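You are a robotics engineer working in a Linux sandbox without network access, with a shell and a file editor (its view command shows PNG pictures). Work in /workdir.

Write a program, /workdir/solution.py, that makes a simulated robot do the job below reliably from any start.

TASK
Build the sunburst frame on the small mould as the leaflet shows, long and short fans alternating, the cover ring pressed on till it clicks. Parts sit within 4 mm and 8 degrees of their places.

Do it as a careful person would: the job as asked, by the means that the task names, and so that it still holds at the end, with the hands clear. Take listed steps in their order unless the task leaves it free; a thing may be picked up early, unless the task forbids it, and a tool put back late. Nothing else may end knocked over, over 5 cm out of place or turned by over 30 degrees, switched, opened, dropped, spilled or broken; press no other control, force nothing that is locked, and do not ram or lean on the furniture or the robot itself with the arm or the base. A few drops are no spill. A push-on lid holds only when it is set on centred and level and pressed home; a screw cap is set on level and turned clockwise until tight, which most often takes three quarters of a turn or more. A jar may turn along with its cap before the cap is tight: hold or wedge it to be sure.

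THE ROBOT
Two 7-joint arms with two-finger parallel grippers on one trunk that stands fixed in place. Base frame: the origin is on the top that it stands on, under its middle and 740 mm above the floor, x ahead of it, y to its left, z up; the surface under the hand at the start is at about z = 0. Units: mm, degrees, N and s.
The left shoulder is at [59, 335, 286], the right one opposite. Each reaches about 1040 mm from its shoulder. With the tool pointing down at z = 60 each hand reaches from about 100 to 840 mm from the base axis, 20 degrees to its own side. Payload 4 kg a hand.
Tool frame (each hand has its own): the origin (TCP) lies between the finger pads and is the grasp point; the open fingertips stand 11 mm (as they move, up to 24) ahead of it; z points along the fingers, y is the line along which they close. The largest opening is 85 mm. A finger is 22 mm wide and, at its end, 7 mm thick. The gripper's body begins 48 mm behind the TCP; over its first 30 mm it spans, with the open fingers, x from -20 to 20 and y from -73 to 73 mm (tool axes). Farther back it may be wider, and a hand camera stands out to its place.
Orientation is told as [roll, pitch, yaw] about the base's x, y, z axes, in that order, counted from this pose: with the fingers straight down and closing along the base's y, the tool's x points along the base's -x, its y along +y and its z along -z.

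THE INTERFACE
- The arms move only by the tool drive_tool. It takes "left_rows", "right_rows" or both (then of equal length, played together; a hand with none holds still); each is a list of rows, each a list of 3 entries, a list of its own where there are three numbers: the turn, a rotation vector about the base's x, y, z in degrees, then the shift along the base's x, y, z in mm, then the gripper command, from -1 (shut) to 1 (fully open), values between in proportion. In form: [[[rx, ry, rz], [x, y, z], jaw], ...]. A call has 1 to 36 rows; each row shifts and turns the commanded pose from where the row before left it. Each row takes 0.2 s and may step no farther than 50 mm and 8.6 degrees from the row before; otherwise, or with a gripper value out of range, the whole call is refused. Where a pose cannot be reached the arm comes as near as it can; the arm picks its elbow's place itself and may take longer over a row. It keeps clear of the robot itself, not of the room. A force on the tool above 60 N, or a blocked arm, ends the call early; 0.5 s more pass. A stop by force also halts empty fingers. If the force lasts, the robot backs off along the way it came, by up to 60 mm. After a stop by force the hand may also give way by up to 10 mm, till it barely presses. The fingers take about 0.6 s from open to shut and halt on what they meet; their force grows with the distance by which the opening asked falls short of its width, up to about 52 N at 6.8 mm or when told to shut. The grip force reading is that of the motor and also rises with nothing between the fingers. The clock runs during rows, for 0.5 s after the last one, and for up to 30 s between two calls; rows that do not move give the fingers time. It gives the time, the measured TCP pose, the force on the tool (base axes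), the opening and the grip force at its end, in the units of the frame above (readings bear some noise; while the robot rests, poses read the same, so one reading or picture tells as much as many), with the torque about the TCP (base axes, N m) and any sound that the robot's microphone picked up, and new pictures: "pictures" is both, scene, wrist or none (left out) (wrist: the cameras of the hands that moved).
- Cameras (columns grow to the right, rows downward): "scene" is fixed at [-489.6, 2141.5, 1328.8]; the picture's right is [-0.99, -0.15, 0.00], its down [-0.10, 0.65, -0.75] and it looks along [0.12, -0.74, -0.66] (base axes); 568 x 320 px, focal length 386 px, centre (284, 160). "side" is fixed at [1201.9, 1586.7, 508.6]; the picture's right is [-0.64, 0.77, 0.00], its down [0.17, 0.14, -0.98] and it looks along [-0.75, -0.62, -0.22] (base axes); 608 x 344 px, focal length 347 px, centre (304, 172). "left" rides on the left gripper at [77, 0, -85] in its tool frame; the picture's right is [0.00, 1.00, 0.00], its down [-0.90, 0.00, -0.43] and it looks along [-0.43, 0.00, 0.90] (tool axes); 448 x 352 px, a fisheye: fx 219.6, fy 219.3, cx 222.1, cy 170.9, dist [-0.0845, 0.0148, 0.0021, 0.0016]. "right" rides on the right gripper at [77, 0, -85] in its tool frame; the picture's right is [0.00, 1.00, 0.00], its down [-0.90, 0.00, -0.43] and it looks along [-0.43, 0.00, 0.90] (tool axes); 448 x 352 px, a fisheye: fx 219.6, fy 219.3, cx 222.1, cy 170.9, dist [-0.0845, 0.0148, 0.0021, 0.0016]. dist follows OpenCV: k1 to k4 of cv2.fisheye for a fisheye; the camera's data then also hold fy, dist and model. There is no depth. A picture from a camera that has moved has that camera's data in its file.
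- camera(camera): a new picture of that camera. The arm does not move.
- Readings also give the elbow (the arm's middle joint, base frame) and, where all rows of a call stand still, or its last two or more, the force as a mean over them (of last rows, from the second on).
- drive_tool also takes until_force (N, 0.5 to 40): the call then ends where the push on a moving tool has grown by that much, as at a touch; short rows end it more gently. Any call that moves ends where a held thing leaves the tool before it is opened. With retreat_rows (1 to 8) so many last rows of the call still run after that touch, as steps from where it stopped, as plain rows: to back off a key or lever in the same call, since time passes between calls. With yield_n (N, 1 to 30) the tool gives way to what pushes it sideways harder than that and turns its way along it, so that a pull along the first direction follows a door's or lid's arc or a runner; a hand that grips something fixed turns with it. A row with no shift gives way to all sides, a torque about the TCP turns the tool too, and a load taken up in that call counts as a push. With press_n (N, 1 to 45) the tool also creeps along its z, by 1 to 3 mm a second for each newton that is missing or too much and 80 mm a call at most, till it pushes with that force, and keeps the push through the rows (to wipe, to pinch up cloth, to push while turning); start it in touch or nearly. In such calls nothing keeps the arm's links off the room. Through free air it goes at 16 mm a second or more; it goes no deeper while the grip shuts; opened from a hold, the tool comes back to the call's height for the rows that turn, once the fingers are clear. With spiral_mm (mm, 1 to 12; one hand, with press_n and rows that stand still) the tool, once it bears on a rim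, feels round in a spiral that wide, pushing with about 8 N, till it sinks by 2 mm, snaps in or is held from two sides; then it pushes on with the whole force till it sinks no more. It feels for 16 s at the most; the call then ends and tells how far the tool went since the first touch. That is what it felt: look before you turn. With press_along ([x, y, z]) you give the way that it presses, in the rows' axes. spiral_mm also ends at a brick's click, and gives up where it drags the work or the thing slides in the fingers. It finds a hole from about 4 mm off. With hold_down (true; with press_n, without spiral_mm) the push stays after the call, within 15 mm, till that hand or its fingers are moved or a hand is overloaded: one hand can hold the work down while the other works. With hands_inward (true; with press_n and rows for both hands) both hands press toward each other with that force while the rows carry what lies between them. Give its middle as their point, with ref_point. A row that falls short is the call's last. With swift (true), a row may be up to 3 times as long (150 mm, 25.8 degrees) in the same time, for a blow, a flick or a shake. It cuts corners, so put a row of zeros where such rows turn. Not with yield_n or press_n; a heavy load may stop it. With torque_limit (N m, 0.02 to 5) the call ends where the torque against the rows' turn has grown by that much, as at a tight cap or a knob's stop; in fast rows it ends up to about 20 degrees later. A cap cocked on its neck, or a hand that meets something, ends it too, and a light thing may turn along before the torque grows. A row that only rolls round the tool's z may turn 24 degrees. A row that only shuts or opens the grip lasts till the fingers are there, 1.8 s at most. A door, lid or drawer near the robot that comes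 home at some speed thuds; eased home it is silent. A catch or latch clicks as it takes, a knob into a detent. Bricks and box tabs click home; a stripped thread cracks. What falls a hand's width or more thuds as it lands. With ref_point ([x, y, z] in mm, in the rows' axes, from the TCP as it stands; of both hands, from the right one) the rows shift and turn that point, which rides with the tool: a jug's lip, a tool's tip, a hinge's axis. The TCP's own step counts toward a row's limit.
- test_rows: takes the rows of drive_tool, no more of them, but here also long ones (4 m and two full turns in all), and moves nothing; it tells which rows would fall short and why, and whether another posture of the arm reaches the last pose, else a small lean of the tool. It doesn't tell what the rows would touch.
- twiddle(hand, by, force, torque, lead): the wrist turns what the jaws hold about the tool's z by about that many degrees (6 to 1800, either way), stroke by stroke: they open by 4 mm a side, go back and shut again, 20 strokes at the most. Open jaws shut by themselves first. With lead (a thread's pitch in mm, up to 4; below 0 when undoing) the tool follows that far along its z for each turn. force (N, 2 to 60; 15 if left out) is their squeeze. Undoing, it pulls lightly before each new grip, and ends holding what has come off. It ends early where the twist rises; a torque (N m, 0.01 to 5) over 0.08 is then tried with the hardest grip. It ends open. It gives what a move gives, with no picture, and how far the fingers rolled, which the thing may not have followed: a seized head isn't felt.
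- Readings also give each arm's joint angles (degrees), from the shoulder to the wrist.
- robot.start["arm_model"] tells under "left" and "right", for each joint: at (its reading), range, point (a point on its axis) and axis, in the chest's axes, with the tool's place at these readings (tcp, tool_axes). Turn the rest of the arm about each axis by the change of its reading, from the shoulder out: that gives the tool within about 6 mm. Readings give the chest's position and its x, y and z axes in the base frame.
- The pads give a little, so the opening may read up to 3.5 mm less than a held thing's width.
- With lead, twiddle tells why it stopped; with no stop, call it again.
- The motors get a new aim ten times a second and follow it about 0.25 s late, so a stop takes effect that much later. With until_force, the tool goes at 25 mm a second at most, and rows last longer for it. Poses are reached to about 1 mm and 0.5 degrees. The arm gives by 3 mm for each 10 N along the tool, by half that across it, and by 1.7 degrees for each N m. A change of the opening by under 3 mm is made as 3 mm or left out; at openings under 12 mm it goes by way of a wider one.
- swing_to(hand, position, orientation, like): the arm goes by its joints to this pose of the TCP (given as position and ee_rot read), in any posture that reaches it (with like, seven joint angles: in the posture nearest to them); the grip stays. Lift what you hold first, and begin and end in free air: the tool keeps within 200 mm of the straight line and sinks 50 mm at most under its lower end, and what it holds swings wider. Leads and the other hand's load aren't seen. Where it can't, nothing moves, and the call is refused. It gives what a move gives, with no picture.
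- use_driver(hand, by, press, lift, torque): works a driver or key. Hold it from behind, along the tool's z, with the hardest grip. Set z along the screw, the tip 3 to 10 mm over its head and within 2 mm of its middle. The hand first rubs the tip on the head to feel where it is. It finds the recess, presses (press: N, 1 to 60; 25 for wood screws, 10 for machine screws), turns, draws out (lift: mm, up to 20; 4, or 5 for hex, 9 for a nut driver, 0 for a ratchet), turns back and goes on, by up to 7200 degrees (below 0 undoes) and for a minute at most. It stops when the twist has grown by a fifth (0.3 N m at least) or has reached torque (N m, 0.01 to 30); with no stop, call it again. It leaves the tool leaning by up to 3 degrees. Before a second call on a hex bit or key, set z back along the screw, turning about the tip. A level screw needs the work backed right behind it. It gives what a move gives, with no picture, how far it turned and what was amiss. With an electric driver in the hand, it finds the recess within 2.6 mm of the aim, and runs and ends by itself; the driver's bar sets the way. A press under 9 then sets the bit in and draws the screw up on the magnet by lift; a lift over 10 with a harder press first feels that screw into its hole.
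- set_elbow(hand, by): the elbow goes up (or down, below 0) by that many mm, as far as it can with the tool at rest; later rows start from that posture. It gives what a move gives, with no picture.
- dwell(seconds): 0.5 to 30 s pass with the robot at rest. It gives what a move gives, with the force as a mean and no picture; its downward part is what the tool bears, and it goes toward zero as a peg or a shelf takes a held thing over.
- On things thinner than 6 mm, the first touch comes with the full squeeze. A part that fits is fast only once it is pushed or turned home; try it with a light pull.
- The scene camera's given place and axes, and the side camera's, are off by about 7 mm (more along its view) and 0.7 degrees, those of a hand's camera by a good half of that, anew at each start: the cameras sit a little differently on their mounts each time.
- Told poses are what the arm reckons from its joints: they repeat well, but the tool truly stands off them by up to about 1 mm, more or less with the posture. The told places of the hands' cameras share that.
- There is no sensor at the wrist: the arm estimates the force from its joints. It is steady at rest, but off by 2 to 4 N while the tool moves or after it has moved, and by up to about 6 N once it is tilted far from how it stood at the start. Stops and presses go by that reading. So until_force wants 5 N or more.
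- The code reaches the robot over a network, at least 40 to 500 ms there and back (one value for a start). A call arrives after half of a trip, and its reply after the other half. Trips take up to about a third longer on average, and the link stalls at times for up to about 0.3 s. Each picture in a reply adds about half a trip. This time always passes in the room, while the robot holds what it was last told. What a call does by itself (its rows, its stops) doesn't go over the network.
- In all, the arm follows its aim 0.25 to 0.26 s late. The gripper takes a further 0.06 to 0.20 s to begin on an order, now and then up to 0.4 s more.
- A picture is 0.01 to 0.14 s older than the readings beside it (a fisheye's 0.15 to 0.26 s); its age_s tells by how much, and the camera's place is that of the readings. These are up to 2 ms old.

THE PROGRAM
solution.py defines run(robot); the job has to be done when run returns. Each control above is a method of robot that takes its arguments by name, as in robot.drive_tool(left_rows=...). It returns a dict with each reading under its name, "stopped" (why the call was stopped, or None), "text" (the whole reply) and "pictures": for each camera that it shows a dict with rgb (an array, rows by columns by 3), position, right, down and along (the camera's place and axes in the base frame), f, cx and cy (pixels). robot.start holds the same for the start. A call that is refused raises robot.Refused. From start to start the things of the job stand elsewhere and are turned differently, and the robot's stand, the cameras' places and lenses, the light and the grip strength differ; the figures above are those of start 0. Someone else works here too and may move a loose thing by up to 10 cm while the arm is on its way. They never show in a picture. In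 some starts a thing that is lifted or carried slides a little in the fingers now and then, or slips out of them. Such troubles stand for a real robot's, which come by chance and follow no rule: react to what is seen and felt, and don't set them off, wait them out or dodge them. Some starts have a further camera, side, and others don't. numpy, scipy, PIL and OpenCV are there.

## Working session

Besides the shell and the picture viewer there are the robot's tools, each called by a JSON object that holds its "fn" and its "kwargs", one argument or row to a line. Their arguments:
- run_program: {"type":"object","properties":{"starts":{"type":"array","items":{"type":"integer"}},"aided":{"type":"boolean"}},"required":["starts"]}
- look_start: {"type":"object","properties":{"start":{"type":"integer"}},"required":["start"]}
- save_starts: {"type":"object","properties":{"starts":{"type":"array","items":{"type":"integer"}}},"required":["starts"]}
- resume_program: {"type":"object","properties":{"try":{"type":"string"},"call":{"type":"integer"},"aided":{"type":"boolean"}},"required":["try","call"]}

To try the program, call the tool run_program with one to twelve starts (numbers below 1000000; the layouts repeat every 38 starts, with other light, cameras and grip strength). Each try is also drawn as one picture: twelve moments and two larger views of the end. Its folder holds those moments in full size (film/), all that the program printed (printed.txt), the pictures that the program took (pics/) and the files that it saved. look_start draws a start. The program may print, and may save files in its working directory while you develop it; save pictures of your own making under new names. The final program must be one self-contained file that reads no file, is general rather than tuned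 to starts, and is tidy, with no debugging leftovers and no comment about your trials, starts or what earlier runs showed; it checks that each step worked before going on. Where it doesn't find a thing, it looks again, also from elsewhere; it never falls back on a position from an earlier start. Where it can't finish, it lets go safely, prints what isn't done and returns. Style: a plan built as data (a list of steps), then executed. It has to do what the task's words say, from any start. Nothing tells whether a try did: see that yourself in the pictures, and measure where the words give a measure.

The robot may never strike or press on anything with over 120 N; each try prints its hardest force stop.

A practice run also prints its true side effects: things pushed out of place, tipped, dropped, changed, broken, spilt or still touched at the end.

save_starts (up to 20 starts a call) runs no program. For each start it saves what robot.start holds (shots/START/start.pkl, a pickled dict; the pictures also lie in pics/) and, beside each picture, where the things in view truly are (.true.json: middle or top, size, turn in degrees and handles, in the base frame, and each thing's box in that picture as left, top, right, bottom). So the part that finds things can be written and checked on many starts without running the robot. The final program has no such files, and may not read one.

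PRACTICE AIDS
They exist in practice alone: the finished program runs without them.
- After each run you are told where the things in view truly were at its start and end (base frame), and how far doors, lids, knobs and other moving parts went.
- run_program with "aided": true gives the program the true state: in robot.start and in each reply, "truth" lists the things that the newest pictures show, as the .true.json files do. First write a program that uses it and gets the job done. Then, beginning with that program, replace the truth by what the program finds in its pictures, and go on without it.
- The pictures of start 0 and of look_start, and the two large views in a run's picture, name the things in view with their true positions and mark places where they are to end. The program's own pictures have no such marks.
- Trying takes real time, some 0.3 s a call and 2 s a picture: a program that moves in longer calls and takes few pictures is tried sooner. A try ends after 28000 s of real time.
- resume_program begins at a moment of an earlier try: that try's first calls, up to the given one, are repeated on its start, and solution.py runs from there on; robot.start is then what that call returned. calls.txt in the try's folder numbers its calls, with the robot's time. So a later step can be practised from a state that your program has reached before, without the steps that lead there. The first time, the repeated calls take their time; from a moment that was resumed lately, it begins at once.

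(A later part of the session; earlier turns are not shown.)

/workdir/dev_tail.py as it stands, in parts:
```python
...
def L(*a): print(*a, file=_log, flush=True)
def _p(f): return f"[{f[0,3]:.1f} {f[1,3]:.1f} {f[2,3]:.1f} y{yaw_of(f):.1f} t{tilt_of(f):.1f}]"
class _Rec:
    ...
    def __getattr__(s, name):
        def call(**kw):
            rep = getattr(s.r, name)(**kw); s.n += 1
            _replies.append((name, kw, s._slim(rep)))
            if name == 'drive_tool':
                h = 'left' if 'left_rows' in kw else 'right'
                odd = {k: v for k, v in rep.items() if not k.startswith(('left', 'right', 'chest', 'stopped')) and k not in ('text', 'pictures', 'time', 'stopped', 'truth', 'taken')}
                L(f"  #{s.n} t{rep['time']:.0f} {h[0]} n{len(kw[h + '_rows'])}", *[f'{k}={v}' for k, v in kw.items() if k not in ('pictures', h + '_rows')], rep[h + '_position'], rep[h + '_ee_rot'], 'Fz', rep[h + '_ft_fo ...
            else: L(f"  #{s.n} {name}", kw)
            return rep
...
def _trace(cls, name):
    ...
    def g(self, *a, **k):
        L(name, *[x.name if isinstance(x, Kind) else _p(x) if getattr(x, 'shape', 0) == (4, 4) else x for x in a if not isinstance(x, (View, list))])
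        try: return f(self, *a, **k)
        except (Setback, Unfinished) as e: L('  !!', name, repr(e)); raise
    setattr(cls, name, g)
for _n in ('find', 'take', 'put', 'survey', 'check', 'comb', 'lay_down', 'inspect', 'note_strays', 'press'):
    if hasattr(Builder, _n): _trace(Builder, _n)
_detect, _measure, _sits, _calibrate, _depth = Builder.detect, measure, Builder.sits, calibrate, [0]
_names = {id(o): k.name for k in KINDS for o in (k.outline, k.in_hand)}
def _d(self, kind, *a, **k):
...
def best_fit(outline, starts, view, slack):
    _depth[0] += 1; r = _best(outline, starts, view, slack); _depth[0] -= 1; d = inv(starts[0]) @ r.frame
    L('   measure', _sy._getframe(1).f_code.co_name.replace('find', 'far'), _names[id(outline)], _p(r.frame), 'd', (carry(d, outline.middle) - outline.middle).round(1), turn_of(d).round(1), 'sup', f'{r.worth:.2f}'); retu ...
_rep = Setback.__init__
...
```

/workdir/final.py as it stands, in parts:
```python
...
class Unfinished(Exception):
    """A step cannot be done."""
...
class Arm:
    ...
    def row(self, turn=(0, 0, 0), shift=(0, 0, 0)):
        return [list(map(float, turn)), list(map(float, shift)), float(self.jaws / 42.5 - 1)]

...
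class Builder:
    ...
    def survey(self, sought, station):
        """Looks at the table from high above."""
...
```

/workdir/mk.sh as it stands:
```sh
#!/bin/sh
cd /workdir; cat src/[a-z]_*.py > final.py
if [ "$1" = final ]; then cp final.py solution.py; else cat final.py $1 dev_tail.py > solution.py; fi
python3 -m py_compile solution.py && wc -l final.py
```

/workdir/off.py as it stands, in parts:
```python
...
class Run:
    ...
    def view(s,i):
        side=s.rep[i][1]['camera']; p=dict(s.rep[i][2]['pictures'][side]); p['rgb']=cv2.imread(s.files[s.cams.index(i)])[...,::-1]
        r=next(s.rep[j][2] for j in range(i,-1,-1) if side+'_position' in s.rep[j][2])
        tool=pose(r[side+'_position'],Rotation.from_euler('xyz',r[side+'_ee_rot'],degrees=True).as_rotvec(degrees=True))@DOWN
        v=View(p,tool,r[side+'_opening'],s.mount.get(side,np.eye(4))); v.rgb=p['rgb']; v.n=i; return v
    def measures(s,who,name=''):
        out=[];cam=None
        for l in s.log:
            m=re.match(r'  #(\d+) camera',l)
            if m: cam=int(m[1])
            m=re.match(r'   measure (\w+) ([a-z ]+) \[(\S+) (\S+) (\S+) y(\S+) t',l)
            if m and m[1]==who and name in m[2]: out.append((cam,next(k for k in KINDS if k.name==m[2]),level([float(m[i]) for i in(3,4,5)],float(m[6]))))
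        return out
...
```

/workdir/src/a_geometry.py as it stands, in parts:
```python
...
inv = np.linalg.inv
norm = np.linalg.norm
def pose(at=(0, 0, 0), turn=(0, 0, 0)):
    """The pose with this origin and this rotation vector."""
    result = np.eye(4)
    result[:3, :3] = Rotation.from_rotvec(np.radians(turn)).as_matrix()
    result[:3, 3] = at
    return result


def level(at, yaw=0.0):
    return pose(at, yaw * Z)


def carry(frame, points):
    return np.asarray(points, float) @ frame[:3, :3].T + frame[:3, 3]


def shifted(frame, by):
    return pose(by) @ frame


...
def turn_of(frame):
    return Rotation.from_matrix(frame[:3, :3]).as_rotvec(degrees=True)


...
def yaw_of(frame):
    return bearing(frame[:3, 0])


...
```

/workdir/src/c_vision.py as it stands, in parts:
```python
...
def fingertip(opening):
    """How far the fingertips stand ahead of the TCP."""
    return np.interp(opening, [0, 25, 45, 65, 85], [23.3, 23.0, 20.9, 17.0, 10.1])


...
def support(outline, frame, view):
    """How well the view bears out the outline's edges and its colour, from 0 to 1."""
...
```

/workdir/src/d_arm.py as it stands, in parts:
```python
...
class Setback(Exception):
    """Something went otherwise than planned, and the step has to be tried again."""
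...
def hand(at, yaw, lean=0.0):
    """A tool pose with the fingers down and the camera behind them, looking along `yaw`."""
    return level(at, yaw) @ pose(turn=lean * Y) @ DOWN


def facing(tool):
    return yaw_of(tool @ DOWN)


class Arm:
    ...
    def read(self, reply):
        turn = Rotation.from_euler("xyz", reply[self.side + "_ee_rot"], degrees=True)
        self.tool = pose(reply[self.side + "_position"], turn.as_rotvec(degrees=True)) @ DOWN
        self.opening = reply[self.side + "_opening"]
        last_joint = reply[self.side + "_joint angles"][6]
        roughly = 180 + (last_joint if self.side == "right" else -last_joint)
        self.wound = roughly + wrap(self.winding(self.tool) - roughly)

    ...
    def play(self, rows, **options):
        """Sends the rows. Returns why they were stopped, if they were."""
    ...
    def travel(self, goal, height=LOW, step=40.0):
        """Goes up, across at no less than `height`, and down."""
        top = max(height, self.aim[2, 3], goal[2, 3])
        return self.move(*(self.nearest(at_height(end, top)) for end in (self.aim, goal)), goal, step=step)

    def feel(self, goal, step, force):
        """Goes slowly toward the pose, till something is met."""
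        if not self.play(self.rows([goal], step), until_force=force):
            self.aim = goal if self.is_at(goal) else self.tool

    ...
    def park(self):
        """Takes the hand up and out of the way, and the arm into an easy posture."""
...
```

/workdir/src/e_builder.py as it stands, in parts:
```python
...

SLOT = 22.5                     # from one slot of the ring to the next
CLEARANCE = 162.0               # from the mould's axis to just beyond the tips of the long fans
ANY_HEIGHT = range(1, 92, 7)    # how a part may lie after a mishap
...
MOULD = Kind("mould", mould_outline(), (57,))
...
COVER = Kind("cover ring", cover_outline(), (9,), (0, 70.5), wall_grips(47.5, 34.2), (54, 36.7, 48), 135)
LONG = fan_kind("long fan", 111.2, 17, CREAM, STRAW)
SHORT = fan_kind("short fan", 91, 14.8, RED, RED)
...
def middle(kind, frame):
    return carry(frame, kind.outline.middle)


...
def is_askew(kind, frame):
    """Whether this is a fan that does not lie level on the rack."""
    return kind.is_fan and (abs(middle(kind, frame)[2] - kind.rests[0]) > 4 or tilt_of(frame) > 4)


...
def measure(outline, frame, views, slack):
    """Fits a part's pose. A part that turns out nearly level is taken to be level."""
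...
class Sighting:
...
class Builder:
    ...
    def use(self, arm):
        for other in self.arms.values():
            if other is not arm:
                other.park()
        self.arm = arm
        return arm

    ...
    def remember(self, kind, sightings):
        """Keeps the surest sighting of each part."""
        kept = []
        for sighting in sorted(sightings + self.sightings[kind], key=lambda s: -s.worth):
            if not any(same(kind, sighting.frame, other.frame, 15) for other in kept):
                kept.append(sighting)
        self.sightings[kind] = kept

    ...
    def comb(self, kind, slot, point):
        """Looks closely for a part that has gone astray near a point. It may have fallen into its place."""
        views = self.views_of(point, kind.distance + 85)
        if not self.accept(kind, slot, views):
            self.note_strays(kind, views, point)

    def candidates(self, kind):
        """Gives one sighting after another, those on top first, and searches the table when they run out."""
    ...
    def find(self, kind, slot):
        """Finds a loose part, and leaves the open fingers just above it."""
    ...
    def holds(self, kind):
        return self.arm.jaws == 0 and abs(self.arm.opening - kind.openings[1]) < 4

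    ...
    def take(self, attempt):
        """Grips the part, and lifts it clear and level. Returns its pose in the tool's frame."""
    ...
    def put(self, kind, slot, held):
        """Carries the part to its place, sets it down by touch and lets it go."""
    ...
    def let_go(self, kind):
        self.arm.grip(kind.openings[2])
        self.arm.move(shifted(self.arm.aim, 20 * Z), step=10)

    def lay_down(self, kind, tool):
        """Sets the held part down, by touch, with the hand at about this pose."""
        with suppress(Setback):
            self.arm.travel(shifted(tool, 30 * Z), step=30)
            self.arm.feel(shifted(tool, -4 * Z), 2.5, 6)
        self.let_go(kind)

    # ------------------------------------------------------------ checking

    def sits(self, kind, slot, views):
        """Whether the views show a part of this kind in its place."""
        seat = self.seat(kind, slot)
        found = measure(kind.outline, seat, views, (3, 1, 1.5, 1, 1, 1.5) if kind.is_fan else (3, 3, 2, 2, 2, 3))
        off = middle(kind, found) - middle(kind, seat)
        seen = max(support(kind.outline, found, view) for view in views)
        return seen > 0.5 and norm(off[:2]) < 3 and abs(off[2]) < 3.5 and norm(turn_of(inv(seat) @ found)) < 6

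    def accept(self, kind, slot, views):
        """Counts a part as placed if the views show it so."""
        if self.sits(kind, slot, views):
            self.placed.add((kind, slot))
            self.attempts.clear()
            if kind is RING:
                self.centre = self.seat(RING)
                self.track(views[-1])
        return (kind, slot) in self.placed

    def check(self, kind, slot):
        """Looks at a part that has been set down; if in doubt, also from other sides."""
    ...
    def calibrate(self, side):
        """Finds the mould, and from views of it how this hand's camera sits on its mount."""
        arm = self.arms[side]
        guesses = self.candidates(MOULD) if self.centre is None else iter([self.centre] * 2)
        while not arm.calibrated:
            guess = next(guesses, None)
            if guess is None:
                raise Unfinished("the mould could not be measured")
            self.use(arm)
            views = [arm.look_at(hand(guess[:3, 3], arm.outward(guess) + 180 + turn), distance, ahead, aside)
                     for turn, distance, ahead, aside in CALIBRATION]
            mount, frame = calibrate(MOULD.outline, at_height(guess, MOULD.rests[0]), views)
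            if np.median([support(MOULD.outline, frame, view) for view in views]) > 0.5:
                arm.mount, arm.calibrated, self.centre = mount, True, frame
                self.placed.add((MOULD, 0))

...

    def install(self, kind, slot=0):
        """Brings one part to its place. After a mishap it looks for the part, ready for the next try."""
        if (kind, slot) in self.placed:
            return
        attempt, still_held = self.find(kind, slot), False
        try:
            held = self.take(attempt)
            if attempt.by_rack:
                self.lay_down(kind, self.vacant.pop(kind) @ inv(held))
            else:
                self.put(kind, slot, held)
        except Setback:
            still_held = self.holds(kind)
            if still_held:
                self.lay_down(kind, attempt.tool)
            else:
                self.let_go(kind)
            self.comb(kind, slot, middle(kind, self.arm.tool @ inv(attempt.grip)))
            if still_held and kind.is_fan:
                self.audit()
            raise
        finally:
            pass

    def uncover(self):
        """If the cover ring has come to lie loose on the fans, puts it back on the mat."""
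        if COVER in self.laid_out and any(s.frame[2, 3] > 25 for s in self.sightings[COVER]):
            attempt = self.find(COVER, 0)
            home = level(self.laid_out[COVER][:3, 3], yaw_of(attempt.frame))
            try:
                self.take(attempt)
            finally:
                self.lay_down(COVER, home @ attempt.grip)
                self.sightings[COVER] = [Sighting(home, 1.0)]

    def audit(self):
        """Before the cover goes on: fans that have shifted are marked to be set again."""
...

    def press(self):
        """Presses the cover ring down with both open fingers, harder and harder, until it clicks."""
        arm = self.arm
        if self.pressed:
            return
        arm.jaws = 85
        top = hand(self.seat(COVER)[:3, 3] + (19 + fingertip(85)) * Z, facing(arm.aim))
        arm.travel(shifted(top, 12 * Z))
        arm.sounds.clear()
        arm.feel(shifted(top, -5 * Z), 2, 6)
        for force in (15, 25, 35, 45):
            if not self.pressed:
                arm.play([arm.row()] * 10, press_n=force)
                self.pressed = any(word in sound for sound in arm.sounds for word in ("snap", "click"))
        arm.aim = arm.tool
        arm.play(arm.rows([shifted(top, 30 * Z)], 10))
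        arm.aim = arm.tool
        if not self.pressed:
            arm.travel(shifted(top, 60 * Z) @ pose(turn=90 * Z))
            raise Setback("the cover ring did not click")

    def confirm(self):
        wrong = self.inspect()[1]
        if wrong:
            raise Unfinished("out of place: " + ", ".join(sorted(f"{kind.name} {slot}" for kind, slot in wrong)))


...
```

```bash
cd /workdir && python3 - <<'E'
def sub(path, old, new):
    s=open(path).read(); assert s.count(old)==1, (path, old, s.count(old))
    open(path,'w').write(s.replace(old,new))
E_='src/e_builder.py'
s=open(E_).read()
i,j=s.index('    def install(self, kind, slot=0):'),s.index('    def uncover(self):')
s=s[:i]+'''    def install(self, kind, slot=0):
        """Brings one part to its place."""
        while (kind, slot) not in self.placed:
            attempt = self.find(kind, slot)
            try:
                held = self.take(attempt)
                if attempt.by_rack:
                    self.lay_on_rack(kind, held)
                    continue
                self.put(kind, slot, held)
            except Setback:
                self.recover(attempt, slot)
                raise
            if kind.is_fan and not is_askew(kind, attempt.frame):
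                self.vacant[kind] = attempt.frame
            if not self.check(kind, slot):
                self.comb(kind, slot, middle(kind, self.seat(kind, slot)))
                raise Setback(f"the {kind.name} does not sit in its place")

'''+s[j:]
i,j=s.index('    def lay_down(self, kind, tool):'),s.index('    # ------------------------------------------------------------ checking')
s=s[:i]+'''    def lay_down(self, kind, tool):
        """Sets the held part down, by touch, with the hand at about this pose."""
        try:
            self.arm.travel(shifted(tool, 30 * Z), step=30)
            self.arm.feel(shifted(tool, -4 * Z), 2.5, 6)
        finally:
            self.let_go(kind)

    def lay_on_rack(self, kind, held):
        place = self.vacant.pop(kind)
        self.lay_down(kind, place @ inv(held))
        self.remember(kind, [Sighting(place, 3.0)])

    def recover(self, attempt, slot):
        """After a mishap: puts back what is still held and looks for the part, ready for the next try."""
        kind, still_held = attempt.kind, self.holds(attempt.kind)
        with suppress(Setback):
            if still_held:
                self.lay_down(kind, attempt.tool)
            else:
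                self.let_go(kind)
        self.comb(kind, slot, middle(kind, self.arm.tool @ inv(attempt.grip)))
        if still_held and kind.is_fan:
            self.audit()

'''+s[j:]
i,j=s.index('    def sits(self, kind, slot, views):'),s.index('    def accept(self, kind, slot, views):')
s=s[:i]+'''    def sits(self, kind, slot, views):
        """Whether the views show a part of this kind in its place. While that can still be mended,
        the part has to be well inside what is allowed."""
        seat, finished = self.seat(kind, slot), (COVER, 0) in self.placed
        outline = kind.covered if finished and kind.is_fan else kind.outline
        slack = ((1 if finished else 3, 1, 1.5, 1, 1, 1.5) if kind.is_fan else (3, 3, 2, 2, 2, 3))
        found = measure(outline, seat, views, slack)
        off = middle(kind, found) - middle(kind, seat)
        seen = max(support(outline, found, view) for view in views)
        share = 1.0 if finished else 0.75
        return (seen > 0.5 and norm(off[:2]) < share * ALLOWED_SHIFT and abs(off[2]) < 3.5
                and norm(turn_of(inv(seat) @ found)) < share * ALLOWED_TURN)

'''+s[j:]
i,j=s.index('    def press(self):'),s.index('    def confirm(self):')
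s=s[:i]+'''    def press(self):
        """Presses the cover ring down with both open fingers, harder and harder, until it clicks."""
        arm = self.arm
        if self.pressed:
            return
        arm.jaws = 85
        top = hand(self.seat(COVER)[:3, 3] + (19 + fingertip(85)) * Z, facing(arm.aim))
        arm.travel(shifted(top, 12 * Z))
        arm.sounds.clear()
        arm.feel(shifted(top, -5 * Z), 2, 6)
        pushes = [([arm.row()] * 10, {"press_n": force}) for force in (15, 25, 35, 45)]
        for rows, options in pushes + [([arm.row(shift=-Z)] * 18, {})]:
            arm.play(rows, **options)
            self.pressed = any(word in sound for sound in arm.sounds for word in ("snap", "click"))
            if self.pressed:
                break
        arm.aim = arm.tool
        arm.play(arm.rows([shifted(top, 40 * Z)], 10))
        arm.aim = arm.tool
        if not self.pressed:
            arm.travel(shifted(top, 60 * Z) @ pose(turn=90 * Z))
            raise Setback("the cover ring did not click")

'''+s[j:]
open(E_,'w').write(s)
sub(E_,'''SLOT = 22.5                     # from one slot of the ring to the next
''','''ALLOWED_SHIFT, ALLOWED_TURN = 4.0, 8.0
SLOT = 22.5                     # from one slot of the ring to the next
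''')
sub(E_,'''        guesses = self.candidates(MOULD) if self.centre is None else iter([self.centre] * 2)
        while not arm.calibrated:
            guess''','''        guesses = self.candidates(MOULD) if self.centre is None else iter([self.centre] * 2)
        while not arm.calibrated:
            self.use(arm).park()
            guess''')
s=open('dev_tail.py').read()
s=s.replace("for x in a if not isinstance(x, (View, list))])","for x in [y for x in a for y in ((x.kind, x.frame, x.grip, x.by_rack) if isinstance(x, Attempt) else (x,))] if not isinstance(x, (View, list))])")
s=s.replace("'note_strays', 'press'):","'note_strays', 'press', 'lay_on_rack'):")
s=s.replace("for o in (k.outline, k.in_hand)}","for o in (k.outline, k.in_hand, k.covered)}")
s=s.replace(".replace('find', 'far')",".replace('size_up', 'far')")
s=s.replace("            else: L(f\"  #{s.n} {name}\", kw)","            elif name == 'swing_to': h = kw['hand']; L(f\"  #{s.n} t{rep['time']:.0f} swing {h}\", rep[h + '_position'], rep[h + '_ee_rot'], rep[h + '_joint angles'], rep['stopped'])\n            else: L(f\"  #{s.n} {name}\", kw)")
s=s.replace("            rep = getattr(s.r, name)(**kw); s.n += 1\n","            try: rep = getattr(s.r, name)(**kw); s.n += 1\n            except s.Refused as e: L('  ** refused', name, e); raise\n")
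open('dev_tail.py','w').write(s)
E
./mk.sh; cat > t14.py <<'E'
from off import *
for st in (66,45,38,3,31):
    r=Run(12,st); c=r.cams[-4:]; vs=[r.view(i) for i in c]
    ms=[m for m in r.measures('sits') if m[0]==c[-1]]
    cen=[m for m in r.measures('track') if m[0]<=c[-1]][-1][2]
    cov=[f for _,k,f in ms if k is COVER][0]
    b=Builder.__new__(Builder); b.centre=level(cen[:3,3],yaw_of(cen)); b.placed={(COVER,0)}; b.laid_out={}
    out=[]
    for slot in range(16):
        best=[]
        for k in (LONG,SHORT):
            seat=b.seat(k,slot); f=measure(k.covered,seat,vs,(1,1,1.5,1,1,1.5)); d=inv(seat)@f
            best.append((round(max(support(k.covered,f,v) for v in vs),2),(carry(d,k.outline.middle)-k.outline.middle).round(1).tolist(),b.sits(k,slot,vs)))
        print(st,slot,*[ (float(x[0]),x[1],bool(x[2])) for x in best])
E
python3 t14.py
```

```text
1105 final.py
66 0 (0.95, [0.4, 2.3, -0.3], True) (0.09, [0.5, 0.7, 0.5], False)
66 1 (0.0, [0.1, -1.5, 0.7], False) (0.94, [1.8, 1.4, -0.2], True)
66 2 (0.81, [1.7, 1.3, -0.3], True) (0.0, [-0.4, 0.3, -0.6], False)
66 3 (0.0, [-1.9, 0.9, -1.3], False) (0.95, [0.9, 0.1, 0.2], True)
66 4 (0.84, [1.2, -2.4, 0.7], True) (0.04, [4.8, -0.9, 4.2], False)
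66 5 (0.0, [1.4, 1.1, 2.3], False) (0.55, [0.3, -1.5, -1.1], True)
66 6 (0.95, [1.0, -0.5, -0.7], True) (0.02, [0.4, 1.2, -0.0], False)
66 7 (0.0, [-0.4, -0.8, -0.6], False) (0.95, [-0.8, -1.0, -1.6], True)
66 8 (0.95, [-1.3, -1.5, -1.5], True) (0.02, [1.6, 1.1, 1.3], False)
66 9 (0.0, [0.3, -0.8, -0.1], False) (0.95, [-0.4, -1.3, -1.5], True)
66 10 (0.95, [-1.3, 0.6, -1.9], True) (0.0, [3.1, -0.6, 2.3], False)
66 11 (0.0, [0.5, -2.5, 0.2], False) (0.95, [-0.9, 0.3, -1.4], True)
66 12 (0.9, [-0.6, 2.1, -1.3], True) (0.01, [-0.4, 0.8, -0.3], False)
66 13 (0.0, [0.7, -1.4, 0.3], False) (0.95, [-0.8, 1.2, -2.0], True)
66 14 (0.66, [0.4, 0.2, -0.6], True) (0.11, [3.7, 1.3, 2.8], False)
66 15 (0.0, [0.4, -1.1, -0.3], False) (0.95, [0.1, 1.3, -1.3], True)
45 0 (0.95, [0.7, 2.7, 0.7], True) (0.0, [1.8, 0.8, 2.1], False)
45 1 (0.0, [1.1, -1.5, 0.3], False) (0.95, [0.4, 0.8, 0.6], True)
45 2 (0.94, [1.2, 1.7, 0.9], True) (0.0, [2.4, 1.3, 1.7], False)
45 3 (0.0, [0.9, 0.7, 0.7], False) (0.9, [-0.2, 1.6, -0.6], True)
45 4 (0.95, [0.7, -0.9, -1.2], True) (0.0, [1.2, 0.1, 0.5], False)
45 5 (0.0, [-1.7, -1.4, -1.6], False) (0.9, [-0.2, 0.8, -0.8], True)
45 6 (0.95, [-1.2, -0.2, -0.5], True) (0.0, [-0.7, 0.4, -0.6], False)
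45 7 (0.05, [0.3, -1.1, 0.2], False) (0.95, [-0.9, 1.0, 0.1], True)
45 8 (0.95, [-2.1, 0.7, -0.4], True) (0.0, [0.5, 0.8, 0.7], False)
45 9 (0.11, [-0.1, 0.8, -0.1], False) (0.95, [-1.9, 2.9, -0.8], True)
45 10 (0.9, [-1.4, 2.5, -1.5], True) (0.0, [1.2, 2.4, 0.8], False)
45 11 (0.0, [1.3, 1.3, 1.3], False) (0.64, [0.1, 1.5, -1.0], True)
45 12 (0.95, [-0.8, 2.6, -0.6], True) (0.0, [1.7, 2.6, 1.1], False)
45 13 (0.0, [0.7, 1.3, 0.9], False) (0.61, [0.4, 1.4, 0.1], True)
45 14 (0.9, [0.0, 3.4, 0.3], True) (0.0, [0.7, 1.8, 0.3], False)
45 15 (0.0, [1.2, -0.0, 1.4], False) (0.95, [-0.2, 2.0, 0.6], True)
38 0 (0.95, [-0.3, 2.1, -0.1], True) (0.0, [2.6, 2.0, 2.1], False)
38 1 (0.02, [0.1, -1.6, -1.3], False) (0.95, [-0.2, 1.2, -0.1], True)
38 2 (0.95, [0.6, -0.8, -0.6], True) (0.0, [1.9, -0.6, 1.9], False)
38 3 (0.14, [-1.8, -1.5, -1.3], False) (0.86, [-0.1, 0.6, 0.7], True)
38 4 (0.9, [0.9, 0.5, 0.7], True) (0.0, [4.2, -0.7, 3.5], False)
38 5 (0.18, [-1.3, -3.2, -0.9], False) (0.88, [-0.2, -0.7, 0.1], True)
38 6 (0.95, [1.4, 1.2, 1.8], True) (0.0, [1.8, 0.9, 1.5], False)
38 7 (0.04, [-1.7, -0.1, -1.2], False) (0.86, [-1.5, -1.1, -0.0], True)
38 8 (0.95, [0.7, -0.5, 1.1], True) (0.0, [2.5, -0.6, 2.3], False)
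38 9 (0.08, [-2.0, 0.7, -1.5], False) (0.94, [0.1, -0.9, 1.1], True)
38 10 (0.95, [-0.4, -2.6, 0.5], True) (0.0, [1.7, -2.1, 1.6], False)
38 11 (0.09, [1.4, 1.0, 1.6], False) (0.95, [0.8, -1.4, -0.2], True)
38 12 (0.9, [-0.8, -1.4, -1.1], True) (0.0, [1.0, -1.1, 0.6], False)
38 13 (0.06, [-0.8, -1.4, -0.9], False) (0.95, [-1.1, 0.0, -1.0], True)
38 14 (0.93, [-1.5, -0.4, -0.4], True) (0.0, [1.6, -0.3, 2.2], False)
38 15 (0.0, [-0.0, -1.2, -0.5], False) (0.9, [-1.8, 1.1, -0.2], True)
3 0 (0.95, [2.2, 0.5, -0.6], True) (0.0, [2.2, -0.9, 1.8], False)
3 1 (0.0, [1.0, -1.7, -0.5], False) (0.86, [1.0, 0.7, -0.4], True)
3 2 (0.9, [1.4, -0.2, 0.1], True) (0.0, [1.9, -0.3, 1.3], False)
3 3 (0.0, [1.7, -0.7, 2.3], False) (0.83, [1.1, -0.7, -0.7], True)
3 4 (0.6, [1.2, -0.7, 0.4], True) (0.01, [3.8, -0.8, 3.7], False)
3 5 (0.0, [0.7, -0.6, 1.9], False) (0.95, [1.3, -2.8, 0.3], True)
3 6 (0.95, [-0.3, -1.0, -1.9], True) (0.0, [-0.0, -0.7, -0.4], False)
3 7 (0.0, [0.2, 0.2, 0.0], False) (0.95, [-0.8, -2.2, -2.2], True)
3 8 (0.9, [-1.6, -0.9, -2.3], True) (0.0, [0.6, -0.8, 0.1], False)
3 9 (0.0, [-0.2, -0.1, -0.4], False) (0.95, [-1.9, -0.0, -2.2], True)
3 10 (0.9, [-1.4, 1.9, -1.8], True) (0.0, [1.5, 1.5, 0.7], False)
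3 11 (0.0, [0.4, -1.5, -0.7], False) (0.95, [0.3, 1.2, -1.0], True)
3 12 (0.95, [-0.3, 2.5, -1.0], True) (0.0, [1.2, -0.8, 0.9], False)
3 13 (0.0, [-1.2, -0.1, -1.0], False) (0.95, [0.7, 1.4, -0.4], True)
3 14 (0.94, [0.9, 2.0, -0.2], True) (0.0, [1.0, 1.5, 0.4], False)
3 15 (0.0, [0.6, -0.9, 0.7], False) (0.95, [2.5, 0.3, 0.1], True)
31 0 (0.95, [1.7, 1.2, 0.3], True) (0.0, [3.5, 1.4, 3.0], False)
31 1 (0.0, [-1.9, -1.5, -1.3], False) (0.95, [2.3, 0.5, 1.0], True)
31 2 (0.95, [2.3, -0.3, 1.9], True) (0.0, [4.5, 0.1, 4.3], False)
31 3 (0.06, [0.5, -1.0, 0.1], False) (0.95, [3.1, 0.9, 2.5], True)
31 4 (0.86, [2.7, -2.5, 1.1], True) (0.0, [4.9, -1.3, 4.3], False)
31 5 (0.03, [0.2, 0.3, 0.8], False) (0.95, [1.7, -2.5, 0.8], True)
31 6 (0.94, [0.3, -3.7, 0.3], True) (0.0, [1.0, -3.2, 0.9], False)
31 7 (0.0, [1.4, -1.3, 1.3], False) (0.95, [0.5, -3.3, 0.5], True)
31 8 (0.95, [-0.7, -3.6, -1.4], True) (0.0, [1.5, -3.3, 0.7], False)
31 9 (0.04, [0.1, -0.0, -0.1], False) (0.9, [-1.4, -2.6, -0.7], True)
31 10 (0.9, [-1.9, -0.6, -2.0], True) (0.0, [1.0, -0.7, 0.9], False)
31 11 (0.05, [0.5, 0.3, 0.2], False) (0.95, [-0.3, -2.1, -0.5], True)
31 12 (0.9, [-1.5, -1.6, -2.3], True) (0.0, [1.7, -1.3, 1.1], False)
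31 13 (0.0, [-0.1, -0.7, -0.1], False) (0.95, [-1.2, 0.1, -1.6], True)
31 14 (0.95, [0.2, 1.7, -0.6], True) (0.0, [2.3, 1.4, 1.4], False)
31 15 (0.0, [0.3, -0.5, -0.7], False) (0.95, [-0.4, 2.0, -0.7], True)
```

```bash
cd /workdir && python3 -m pyflakes final.py 2>&1 | head; cat > x_smoke.py <<'E'


def _relay(self):
    self.vacant[SHORT] = None
    self.survey(SHORT, (380, 280, 0))
    racked = [s for s in self.sightings[SHORT] if not is_askew(SHORT, s.frame)]
    low = [s for s in self.sightings[SHORT] if is_askew(SHORT, s.frame)]
    L('racked', len(racked), 'low', [_p(s.frame) for s in low])
    del self.vacant[SHORT]
    self.sightings[SHORT] = [min(racked, key=lambda s: abs(s.frame[0, 3] - 520))]
    a = self.find(SHORT, 1); held = self.take(a)
    self.lay_down(SHORT, level(self.centre[:3, 3] + (0, 20, 12), 90) @ inv(held))
    self.vacant[SHORT] = a.frame
    self.sightings[SHORT] = low
    for _ in range(4):
        a = self.find(SHORT, 1)
        try:
            held = self.take(a)
        except Setback:
            self.recover(a, 1); continue
        if a.by_rack: self.lay_on_rack(SHORT, held)
        else:
            self.lay_down(SHORT, a.tool); break
    raise Unfinished('smoke')
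PLAN = PLAN[:2] + [('relay', _relay)]
E
./mk.sh x_smoke.py
```

```text
python3.13: No module named pyflakes
1105 final.py
```

{"fn": "run_program", "kwargs": {
  "starts": [10,13,26,27,29,30,33,34]
}}

```text
start 10: the program ran to its end; ended at 164 s after 71 calls; force stops 0; side effects: none; picture: runs/013_start10/film.png
truly, at the start (base frame, mm): outer hoop middle [478.0, -342.0, 15.0], turned 90.0 degrees; slotted ring middle [478.0, -342.0, 18.0], turned 90.0 degrees; long ray fan middle [677.0, 215.0, 22.0], turned 90.0 degrees; long ray fan middle [635.0, 215.0, 22.0], turned 90.0 degrees; long ray fan middle [593.0, 215.0, 22.0], turned 90.0 degrees; long ray fan middle [551.0, 215.0, 22.0], turned 90.0 degrees; long ray fan middle [509.0, 215.0, 22.0], turned 90.0 degrees; long ray fan middle [467.0, 215.0, 22.0], turned 90.0 degrees; long ray fan middle [425.0, 215.0, 22.0], turned 90.0 degrees; long ray fan middle [383.0, 215.0, 22.0], turned 90.0 degrees; short ray fan middle [677.0, 345.0, 22.0], turned 90.0 degrees; short ray fan middle [635.0, 345.0, 22.0], turned 90.0 degrees; short ray fan middle [593.0, 345.0, 22.0], turned 90.0 degrees; short ray fan middle [551.0, 345.0, 22.0], turned 90.0 degrees; short ray fan middle [509.0, 345.0, 22.0], turned 90.0 degrees; short ray fan middle [467.0, 345.0, 22.0], turned 90.0 degrees
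truly, at the end (base frame, mm): outer hoop middle [478.0, -342.0, 15.0], turned 90.0 degrees; slotted ring middle [478.0, -342.0, 18.0], turned 90.0 degrees; long ray fan middle [677.0, 215.0, 22.0], turned 90.0 degrees; long ray fan middle [635.0, 215.0, 22.0], turned 90.0 degrees; long ray fan middle [593.0, 215.0, 22.0], turned 90.0 degrees; long ray fan middle [551.0, 215.0, 22.0], turned 90.0 degrees; long ray fan middle [509.0, 215.0, 22.0], turned 90.0 degrees; long ray fan middle [467.0, 215.0, 22.0], turned 90.0 degrees; long ray fan middle [425.0, 215.0, 22.0], turned 90.0 degrees; long ray fan middle [383.0, 215.0, 22.0], turned 90.0 degrees; short ray fan middle [677.0, 345.0, 22.0], turned 90.0 degrees; short ray fan middle [635.0, 345.0, 22.0], turned 90.0 degrees; short ray fan middle [593.0, 345.0, 22.0], turned 90.0 degrees; short ray fan middle [505.0, 46.0, 64.0], turned 90.0 degrees; short ray fan middle [510.0, 345.0, 22.0], turned 90.0 degrees; short ray fan middle [467.0, 345.0, 22.0], turned 90.0 degrees
Stopped: smoke. Not done: relay

start 13: the program ran to its end; ended at 179 s after 75 calls; force stops 0; side effects: none; picture: runs/013_start13/film.png
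truly, at the start (base frame, mm): outer hoop middle [528.0, -342.0, 15.0], turned 90.0 degrees; slotted ring middle [528.0, -342.0, 18.0], turned 90.0 degrees; long ray fan middle [727.0, 216.0, 22.0], turned 90.0 degrees; long ray fan middle [685.0, 216.0, 22.0], turned 90.0 degrees; long ray fan middle [643.0, 216.0, 22.0], turned 90.0 degrees; long ray fan middle [601.0, 216.0, 22.0], turned 90.0 degrees; long ray fan middle [559.0, 216.0, 22.0], turned 90.0 degrees; long ray fan middle [517.0, 216.0, 22.0], turned 90.0 degrees; long ray fan middle [475.0, 216.0, 22.0], turned 90.0 degrees; long ray fan middle [433.0, 216.0, 22.0], turned 90.0 degrees; short ray fan middle [727.0, 346.0, 22.0], turned 90.0 degrees; short ray fan middle [685.0, 346.0, 22.0], turned 90.0 degrees; short ray fan middle [643.0, 346.0, 22.0], turned 90.0 degrees; short ray fan middle [601.0, 346.0, 22.0], turned 90.0 degrees; short ray fan middle [559.0, 346.0, 22.0], turned 90.0 degrees; short ray fan middle [517.0, 346.0, 22.0], turned 90.0 degrees
truly, at the end (base frame, mm): outer hoop middle [528.0, -342.0, 15.0], turned 90.0 degrees; slotted ring middle [528.0, -342.0, 18.0], turned 90.0 degrees; long ray fan middle [727.0, 216.0, 22.0], turned 90.0 degrees; long ray fan middle [685.0, 216.0, 22.0], turned 90.0 degrees; long ray fan middle [643.0, 216.0, 22.0], turned 90.0 degrees; long ray fan middle [601.0, 216.0, 22.0], turned 90.0 degrees; long ray fan middle [559.0, 216.0, 22.0], turned 90.0 degrees; long ray fan middle [517.0, 216.0, 22.0], turned 90.0 degrees; long ray fan middle [475.0, 216.0, 22.0], turned 90.0 degrees; long ray fan middle [433.0, 216.0, 22.0], turned 90.0 degrees; short ray fan middle [727.0, 346.0, 22.0], turned 90.0 degrees; short ray fan middle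 [685.0, 346.0, 22.0], turned 90.0 degrees; short ray fan middle [643.0, 346.0, 22.0], turned 90.0 degrees; short ray fan middle [601.0, 346.0, 22.0], turned 90.0 degrees; short ray fan middle [559.0, 346.0, 22.0], turned 90.0 degrees; short ray fan middle [553.0, 48.0, 64.0], turned 88.0 degrees
Stopped: smoke. Not done: relay

start 26: the program ran to its end; ended at 164 s after 71 calls; force stops 0; side effects: none; picture: runs/013_start26/film.png
truly, at the start (base frame, mm): outer hoop middle [528.0, -342.0, 15.0], turned 90.0 degrees; slotted ring middle [528.0, -342.0, 18.0], turned 90.0 degrees; long ray fan middle [727.0, 216.0, 22.0], turned 90.0 degrees; long ray fan middle [685.0, 216.0, 22.0], turned 90.0 degrees; long ray fan middle [643.0, 216.0, 22.0], turned 90.0 degrees; long ray fan middle [601.0, 216.0, 22.0], turned 90.0 degrees; long ray fan middle [559.0, 216.0, 22.0], turned 90.0 degrees; long ray fan middle [517.0, 216.0, 22.0], turned 90.0 degrees; long ray fan middle [475.0, 216.0, 22.0], turned 90.0 degrees; long ray fan middle [433.0, 216.0, 22.0], turned 90.0 degrees; short ray fan middle [727.0, 346.0, 22.0], turned 90.0 degrees; short ray fan middle [685.0, 346.0, 22.0], turned 90.0 degrees; short ray fan middle [643.0, 346.0, 22.0], turned 90.0 degrees; short ray fan middle [601.0, 346.0, 22.0], turned 90.0 degrees; short ray fan middle [559.0, 346.0, 22.0], turned 90.0 degrees; short ray fan middle [517.0, 346.0, 22.0], turned 90.0 degrees
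truly, at the end (base frame, mm): outer hoop middle [528.0, -342.0, 15.0], turned 90.0 degrees; slotted ring middle [528.0, -342.0, 18.0], turned 90.0 degrees; long ray fan middle [727.0, 216.0, 22.0], turned 90.0 degrees; long ray fan middle [685.0, 216.0, 22.0], turned 90.0 degrees; long ray fan middle [643.0, 216.0, 22.0], turned 90.0 degrees; long ray fan middle [601.0, 216.0, 22.0], turned 90.0 degrees; long ray fan middle [559.0, 216.0, 22.0], turned 90.0 degrees; long ray fan middle [517.0, 216.0, 22.0], turned 90.0 degrees; long ray fan middle [475.0, 216.0, 22.0], turned 90.0 degrees; long ray fan middle [433.0, 216.0, 22.0], turned 90.0 degrees; short ray fan middle [727.0, 346.0, 22.0], turned 90.0 degrees; short ray fan middle [685.0, 345.0, 22.0], turned 90.0 degrees; short ray fan middle [643.0, 346.0, 22.0], turned 90.0 degrees; short ray fan middle [601.0, 346.0, 22.0], turned 90.0 degrees; short ray fan middle [559.0, 346.0, 22.0], turned 90.0 degrees; short ray fan middle [556.0, 47.0, 64.0], turned 91.0 degrees
Stopped: smoke. Not done: relay

start 27: the program ran to its end; ended at 180 s after 72 calls; force stops 0; side effects: none; picture: runs/013_start27/film.png
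truly, at the start (base frame, mm): outer hoop middle [528.0, -342.0, 15.0], turned 90.0 degrees; slotted ring middle [528.0, -342.0, 18.0], turned 90.0 degrees; long ray fan middle [727.0, 216.0, 22.0], turned 90.0 degrees; long ray fan middle [685.0, 216.0, 22.0], turned 90.0 degrees; long ray fan middle [643.0, 216.0, 22.0], turned 90.0 degrees; long ray fan middle [601.0, 216.0, 22.0], turned 90.0 degrees; long ray fan middle [559.0, 216.0, 22.0], turned 90.0 degrees; long ray fan middle [517.0, 216.0, 22.0], turned 90.0 degrees; long ray fan middle [475.0, 216.0, 22.0], turned 90.0 degrees; long ray fan middle [433.0, 216.0, 22.0], turned 90.0 degrees; short ray fan middle [727.0, 346.0, 22.0], turned 90.0 degrees; short ray fan middle [685.0, 346.0, 22.0], turned 90.0 degrees; short ray fan middle [643.0, 346.0, 22.0], turned 90.0 degrees; short ray fan middle [601.0, 346.0, 22.0], turned 90.0 degrees; short ray fan middle [559.0, 346.0, 22.0], turned 90.0 degrees; short ray fan middle [517.0, 346.0, 22.0], turned 90.0 degrees
truly, at the end (base frame, mm): outer hoop middle [528.0, -342.0, 15.0], turned 90.0 degrees; slotted ring middle [528.0, -342.0, 18.0], turned 90.0 degrees; long ray fan middle [727.0, 216.0, 22.0], turned 90.0 degrees; long ray fan middle [685.0, 216.0, 22.0], turned 90.0 degrees; long ray fan middle [643.0, 216.0, 22.0], turned 90.0 degrees; long ray fan middle [601.0, 216.0, 22.0], turned 90.0 degrees; long ray fan middle [559.0, 216.0, 22.0], turned 90.0 degrees; long ray fan middle [517.0, 216.0, 22.0], turned 90.0 degrees; long ray fan middle [475.0, 216.0, 22.0], turned 90.0 degrees; long ray fan middle [433.0, 216.0, 22.0], turned 90.0 degrees; short ray fan middle [727.0, 346.0, 22.0], turned 90.0 degrees; short ray fan middle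 [685.0, 346.0, 22.0], turned 90.0 degrees; short ray fan middle [643.0, 346.0, 22.0], turned 90.0 degrees; short ray fan middle [601.0, 346.0, 22.0], turned 90.0 degrees; short ray fan middle [559.0, 345.0, 22.0], turned 90.0 degrees; short ray fan middle [555.0, 48.0, 64.0], turned 91.0 degrees
Stopped: smoke. Not done: relay

start 29: the program ran to its end; ended at 169 s after 70 calls; force stops 0; side effects: none; picture: runs/013_start29/film.png
truly, at the start (base frame, mm): outer hoop middle [528.0, -342.0, 15.0], turned 90.0 degrees; slotted ring middle [528.0, -342.0, 18.0], turned 90.0 degrees; long ray fan middle [727.0, 215.0, 22.0], turned 90.0 degrees; long ray fan middle [685.0, 215.0, 22.0], turned 90.0 degrees; long ray fan middle [643.0, 215.0, 22.0], turned 90.0 degrees; long ray fan middle [601.0, 215.0, 22.0], turned 90.0 degrees; long ray fan middle [559.0, 215.0, 22.0], turned 90.0 degrees; long ray fan middle [517.0, 215.0, 22.0], turned 90.0 degrees; long ray fan middle [475.0, 215.0, 22.0], turned 90.0 degrees; long ray fan middle [433.0, 215.0, 22.0], turned 90.0 degrees; short ray fan middle [727.0, 346.0, 22.0], turned 90.0 degrees; short ray fan middle [685.0, 346.0, 22.0], turned 90.0 degrees; short ray fan middle [643.0, 346.0, 22.0], turned 90.0 degrees; short ray fan middle [601.0, 345.0, 22.0], turned 90.0 degrees; short ray fan middle [559.0, 345.0, 22.0], turned 90.0 degrees; short ray fan middle [517.0, 345.0, 22.0], turned 90.0 degrees
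truly, at the end (base frame, mm): outer hoop middle [528.0, -342.0, 15.0], turned 90.0 degrees; slotted ring middle [528.0, -342.0, 18.0], turned 90.0 degrees; long ray fan middle [727.0, 215.0, 22.0], turned 90.0 degrees; long ray fan middle [685.0, 215.0, 22.0], turned 90.0 degrees; long ray fan middle [643.0, 215.0, 22.0], turned 90.0 degrees; long ray fan middle [601.0, 215.0, 22.0], turned 90.0 degrees; long ray fan middle [559.0, 215.0, 22.0], turned 90.0 degrees; long ray fan middle [517.0, 215.0, 22.0], turned 90.0 degrees; long ray fan middle [475.0, 215.0, 22.0], turned 90.0 degrees; long ray fan middle [433.0, 215.0, 22.0], turned 90.0 degrees; short ray fan middle [727.0, 346.0, 22.0], turned 90.0 degrees; short ray fan middle [685.0, 346.0, 22.0], turned 90.0 degrees; short ray fan middle [643.0, 346.0, 22.0], turned 90.0 degrees; short ray fan middle [601.0, 345.0, 22.0], turned 90.0 degrees; short ray fan middle [559.0, 345.0, 22.0], turned 90.0 degrees; short ray fan middle [555.0, 46.0, 64.0], turned 90.0 degrees
Stopped: smoke. Not done: relay

start 30: the program ran to its end; ended at 194 s after 74 calls; force stops 0; side effects: none; picture: runs/013_start30/film.png
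truly, at the start (base frame, mm): outer hoop middle [478.0, -342.0, 15.0], turned 90.0 degrees; slotted ring middle [478.0, -342.0, 18.0], turned 90.0 degrees; long ray fan middle [677.0, 216.0, 22.0], turned 90.0 degrees; long ray fan middle [635.0, 216.0, 22.0], turned 90.0 degrees; long ray fan middle [593.0, 216.0, 22.0], turned 90.0 degrees; long ray fan middle [551.0, 216.0, 22.0], turned 90.0 degrees; long ray fan middle [509.0, 216.0, 22.0], turned 90.0 degrees; long ray fan middle [467.0, 216.0, 22.0], turned 90.0 degrees; long ray fan middle [425.0, 216.0, 22.0], turned 90.0 degrees; long ray fan middle [383.0, 216.0, 22.0], turned 90.0 degrees; short ray fan middle [677.0, 346.0, 22.0], turned 90.0 degrees; short ray fan middle [635.0, 346.0, 22.0], turned 90.0 degrees; short ray fan middle [593.0, 346.0, 22.0], turned 90.0 degrees; short ray fan middle [551.0, 346.0, 22.0], turned 90.0 degrees; short ray fan middle [509.0, 346.0, 22.0], turned 90.0 degrees; short ray fan middle [467.0, 346.0, 22.0], turned 90.0 degrees
truly, at the end (base frame, mm): outer hoop middle [478.0, -342.0, 15.0], turned 90.0 degrees; slotted ring middle [478.0, -342.0, 18.0], turned 90.0 degrees; long ray fan middle [677.0, 216.0, 22.0], turned 90.0 degrees; long ray fan middle [635.0, 216.0, 22.0], turned 90.0 degrees; long ray fan middle [593.0, 216.0, 22.0], turned 90.0 degrees; long ray fan middle [551.0, 216.0, 22.0], turned 90.0 degrees; long ray fan middle [509.0, 216.0, 22.0], turned 90.0 degrees; long ray fan middle [467.0, 216.0, 22.0], turned 90.0 degrees; long ray fan middle [425.0, 216.0, 22.0], turned 90.0 degrees; long ray fan middle [383.0, 216.0, 22.0], turned 90.0 degrees; short ray fan middle [677.0, 346.0, 22.0], turned 90.0 degrees; short ray fan middle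 [635.0, 346.0, 22.0], turned 90.0 degrees; short ray fan middle [593.0, 346.0, 22.0], turned 90.0 degrees; short ray fan middle [504.0, 47.0, 64.0], turned 89.0 degrees; short ray fan middle [509.0, 346.0, 22.0], turned 90.0 degrees; short ray fan middle [467.0, 346.0, 22.0], turned 90.0 degrees
Stopped: smoke. Not done: relay

start 33: the program ran to its end; ended at 153 s after 70 calls; force stops 0; side effects: none; picture: runs/013_start33/film.png
truly, at the start (base frame, mm): outer hoop middle [428.0, -392.0, 15.0], turned 90.0 degrees; slotted ring middle [428.0, -392.0, 18.0], turned 90.0 degrees; long ray fan middle [627.0, 166.0, 22.0], turned 90.0 degrees; long ray fan middle [585.0, 166.0, 22.0], turned 90.0 degrees; long ray fan middle [543.0, 166.0, 22.0], turned 90.0 degrees; long ray fan middle [501.0, 166.0, 22.0], turned 90.0 degrees; long ray fan middle [459.0, 166.0, 22.0], turned 90.0 degrees; long ray fan middle [417.0, 166.0, 22.0], turned 90.0 degrees; long ray fan middle [375.0, 166.0, 22.0], turned 90.0 degrees; long ray fan middle [333.0, 166.0, 22.0], turned 90.0 degrees; short ray fan middle [627.0, 296.0, 22.0], turned 90.0 degrees; short ray fan middle [585.0, 296.0, 22.0], turned 90.0 degrees; short ray fan middle [543.0, 296.0, 22.0], turned 90.0 degrees; short ray fan middle [501.0, 296.0, 22.0], turned 90.0 degrees; short ray fan middle [459.0, 296.0, 22.0], turned 90.0 degrees; short ray fan middle [417.0, 296.0, 22.0], turned 90.0 degrees
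truly, at the end (base frame, mm): outer hoop middle [428.0, -392.0, 15.0], turned 90.0 degrees; slotted ring middle [428.0, -392.0, 18.0], turned 90.0 degrees; long ray fan middle [627.0, 166.0, 22.0], turned 90.0 degrees; long ray fan middle [585.0, 166.0, 22.0], turned 90.0 degrees; long ray fan middle [543.0, 166.0, 22.0], turned 90.0 degrees; long ray fan middle [501.0, 166.0, 22.0], turned 90.0 degrees; long ray fan middle [459.0, 166.0, 22.0], turned 90.0 degrees; long ray fan middle [417.0, 166.0, 22.0], turned 90.0 degrees; long ray fan middle [375.0, 166.0, 22.0], turned 90.0 degrees; long ray fan middle [333.0, 166.0, 22.0], turned 90.0 degrees; short ray fan middle [627.0, 296.0, 22.0], turned 90.0 degrees; short ray fan middle [585.0, 296.0, 22.0], turned 90.0 degrees; short ray fan middle [543.0, 296.0, 22.0], turned 90.0 degrees; short ray fan middle [454.0, -3.0, 64.0], turned 91.0 degrees; short ray fan middle [458.0, 295.0, 22.0], turned 90.0 degrees; short ray fan middle [417.0, 296.0, 22.0], turned 90.0 degrees
Stopped: smoke. Not done: relay

start 34: the program ran to its end; ended at 155 s after 71 calls; force stops 0; side effects: none; picture: runs/013_start34/film.png
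truly, at the start (base frame, mm): outer hoop middle [528.0, -342.0, 15.0], turned 90.0 degrees; slotted ring middle [528.0, -342.0, 18.0], turned 90.0 degrees; long ray fan middle [727.0, 215.0, 22.0], turned 90.0 degrees; long ray fan middle [685.0, 215.0, 22.0], turned 90.0 degrees; long ray fan middle [643.0, 215.0, 22.0], turned 90.0 degrees; long ray fan middle [601.0, 215.0, 22.0], turned 90.0 degrees; long ray fan middle [559.0, 215.0, 22.0], turned 90.0 degrees; long ray fan middle [517.0, 215.0, 22.0], turned 90.0 degrees; long ray fan middle [475.0, 215.0, 22.0], turned 90.0 degrees; long ray fan middle [433.0, 215.0, 22.0], turned 90.0 degrees; short ray fan middle [727.0, 346.0, 22.0], turned 90.0 degrees; short ray fan middle [685.0, 346.0, 22.0], turned 90.0 degrees; short ray fan middle [643.0, 346.0, 22.0], turned 90.0 degrees; short ray fan middle [601.0, 345.0, 22.0], turned 90.0 degrees; short ray fan middle [559.0, 345.0, 22.0], turned 90.0 degrees; short ray fan middle [517.0, 345.0, 22.0], turned 90.0 degrees
truly, at the end (base frame, mm): outer hoop middle [528.0, -342.0, 15.0], turned 90.0 degrees; slotted ring middle [528.0, -342.0, 18.0], turned 90.0 degrees; long ray fan middle [727.0, 215.0, 22.0], turned 90.0 degrees; long ray fan middle [685.0, 215.0, 22.0], turned 90.0 degrees; long ray fan middle [643.0, 215.0, 22.0], turned 90.0 degrees; long ray fan middle [601.0, 215.0, 22.0], turned 90.0 degrees; long ray fan middle [559.0, 215.0, 22.0], turned 90.0 degrees; long ray fan middle [517.0, 215.0, 22.0], turned 90.0 degrees; long ray fan middle [475.0, 215.0, 22.0], turned 90.0 degrees; long ray fan middle [433.0, 215.0, 22.0], turned 90.0 degrees; short ray fan middle [728.0, 345.0, 22.0], turned 90.0 degrees; short ray fan middle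 [685.0, 346.0, 22.0], turned 90.0 degrees; short ray fan middle [643.0, 346.0, 22.0], turned 90.0 degrees; short ray fan middle [601.0, 345.0, 22.0], turned 90.0 degrees; short ray fan middle [559.0, 345.0, 22.0], turned 90.0 degrees; short ray fan middle [556.0, 46.0, 64.0], turned 90.0 degrees
Stopped: smoke. Not done: relay
```

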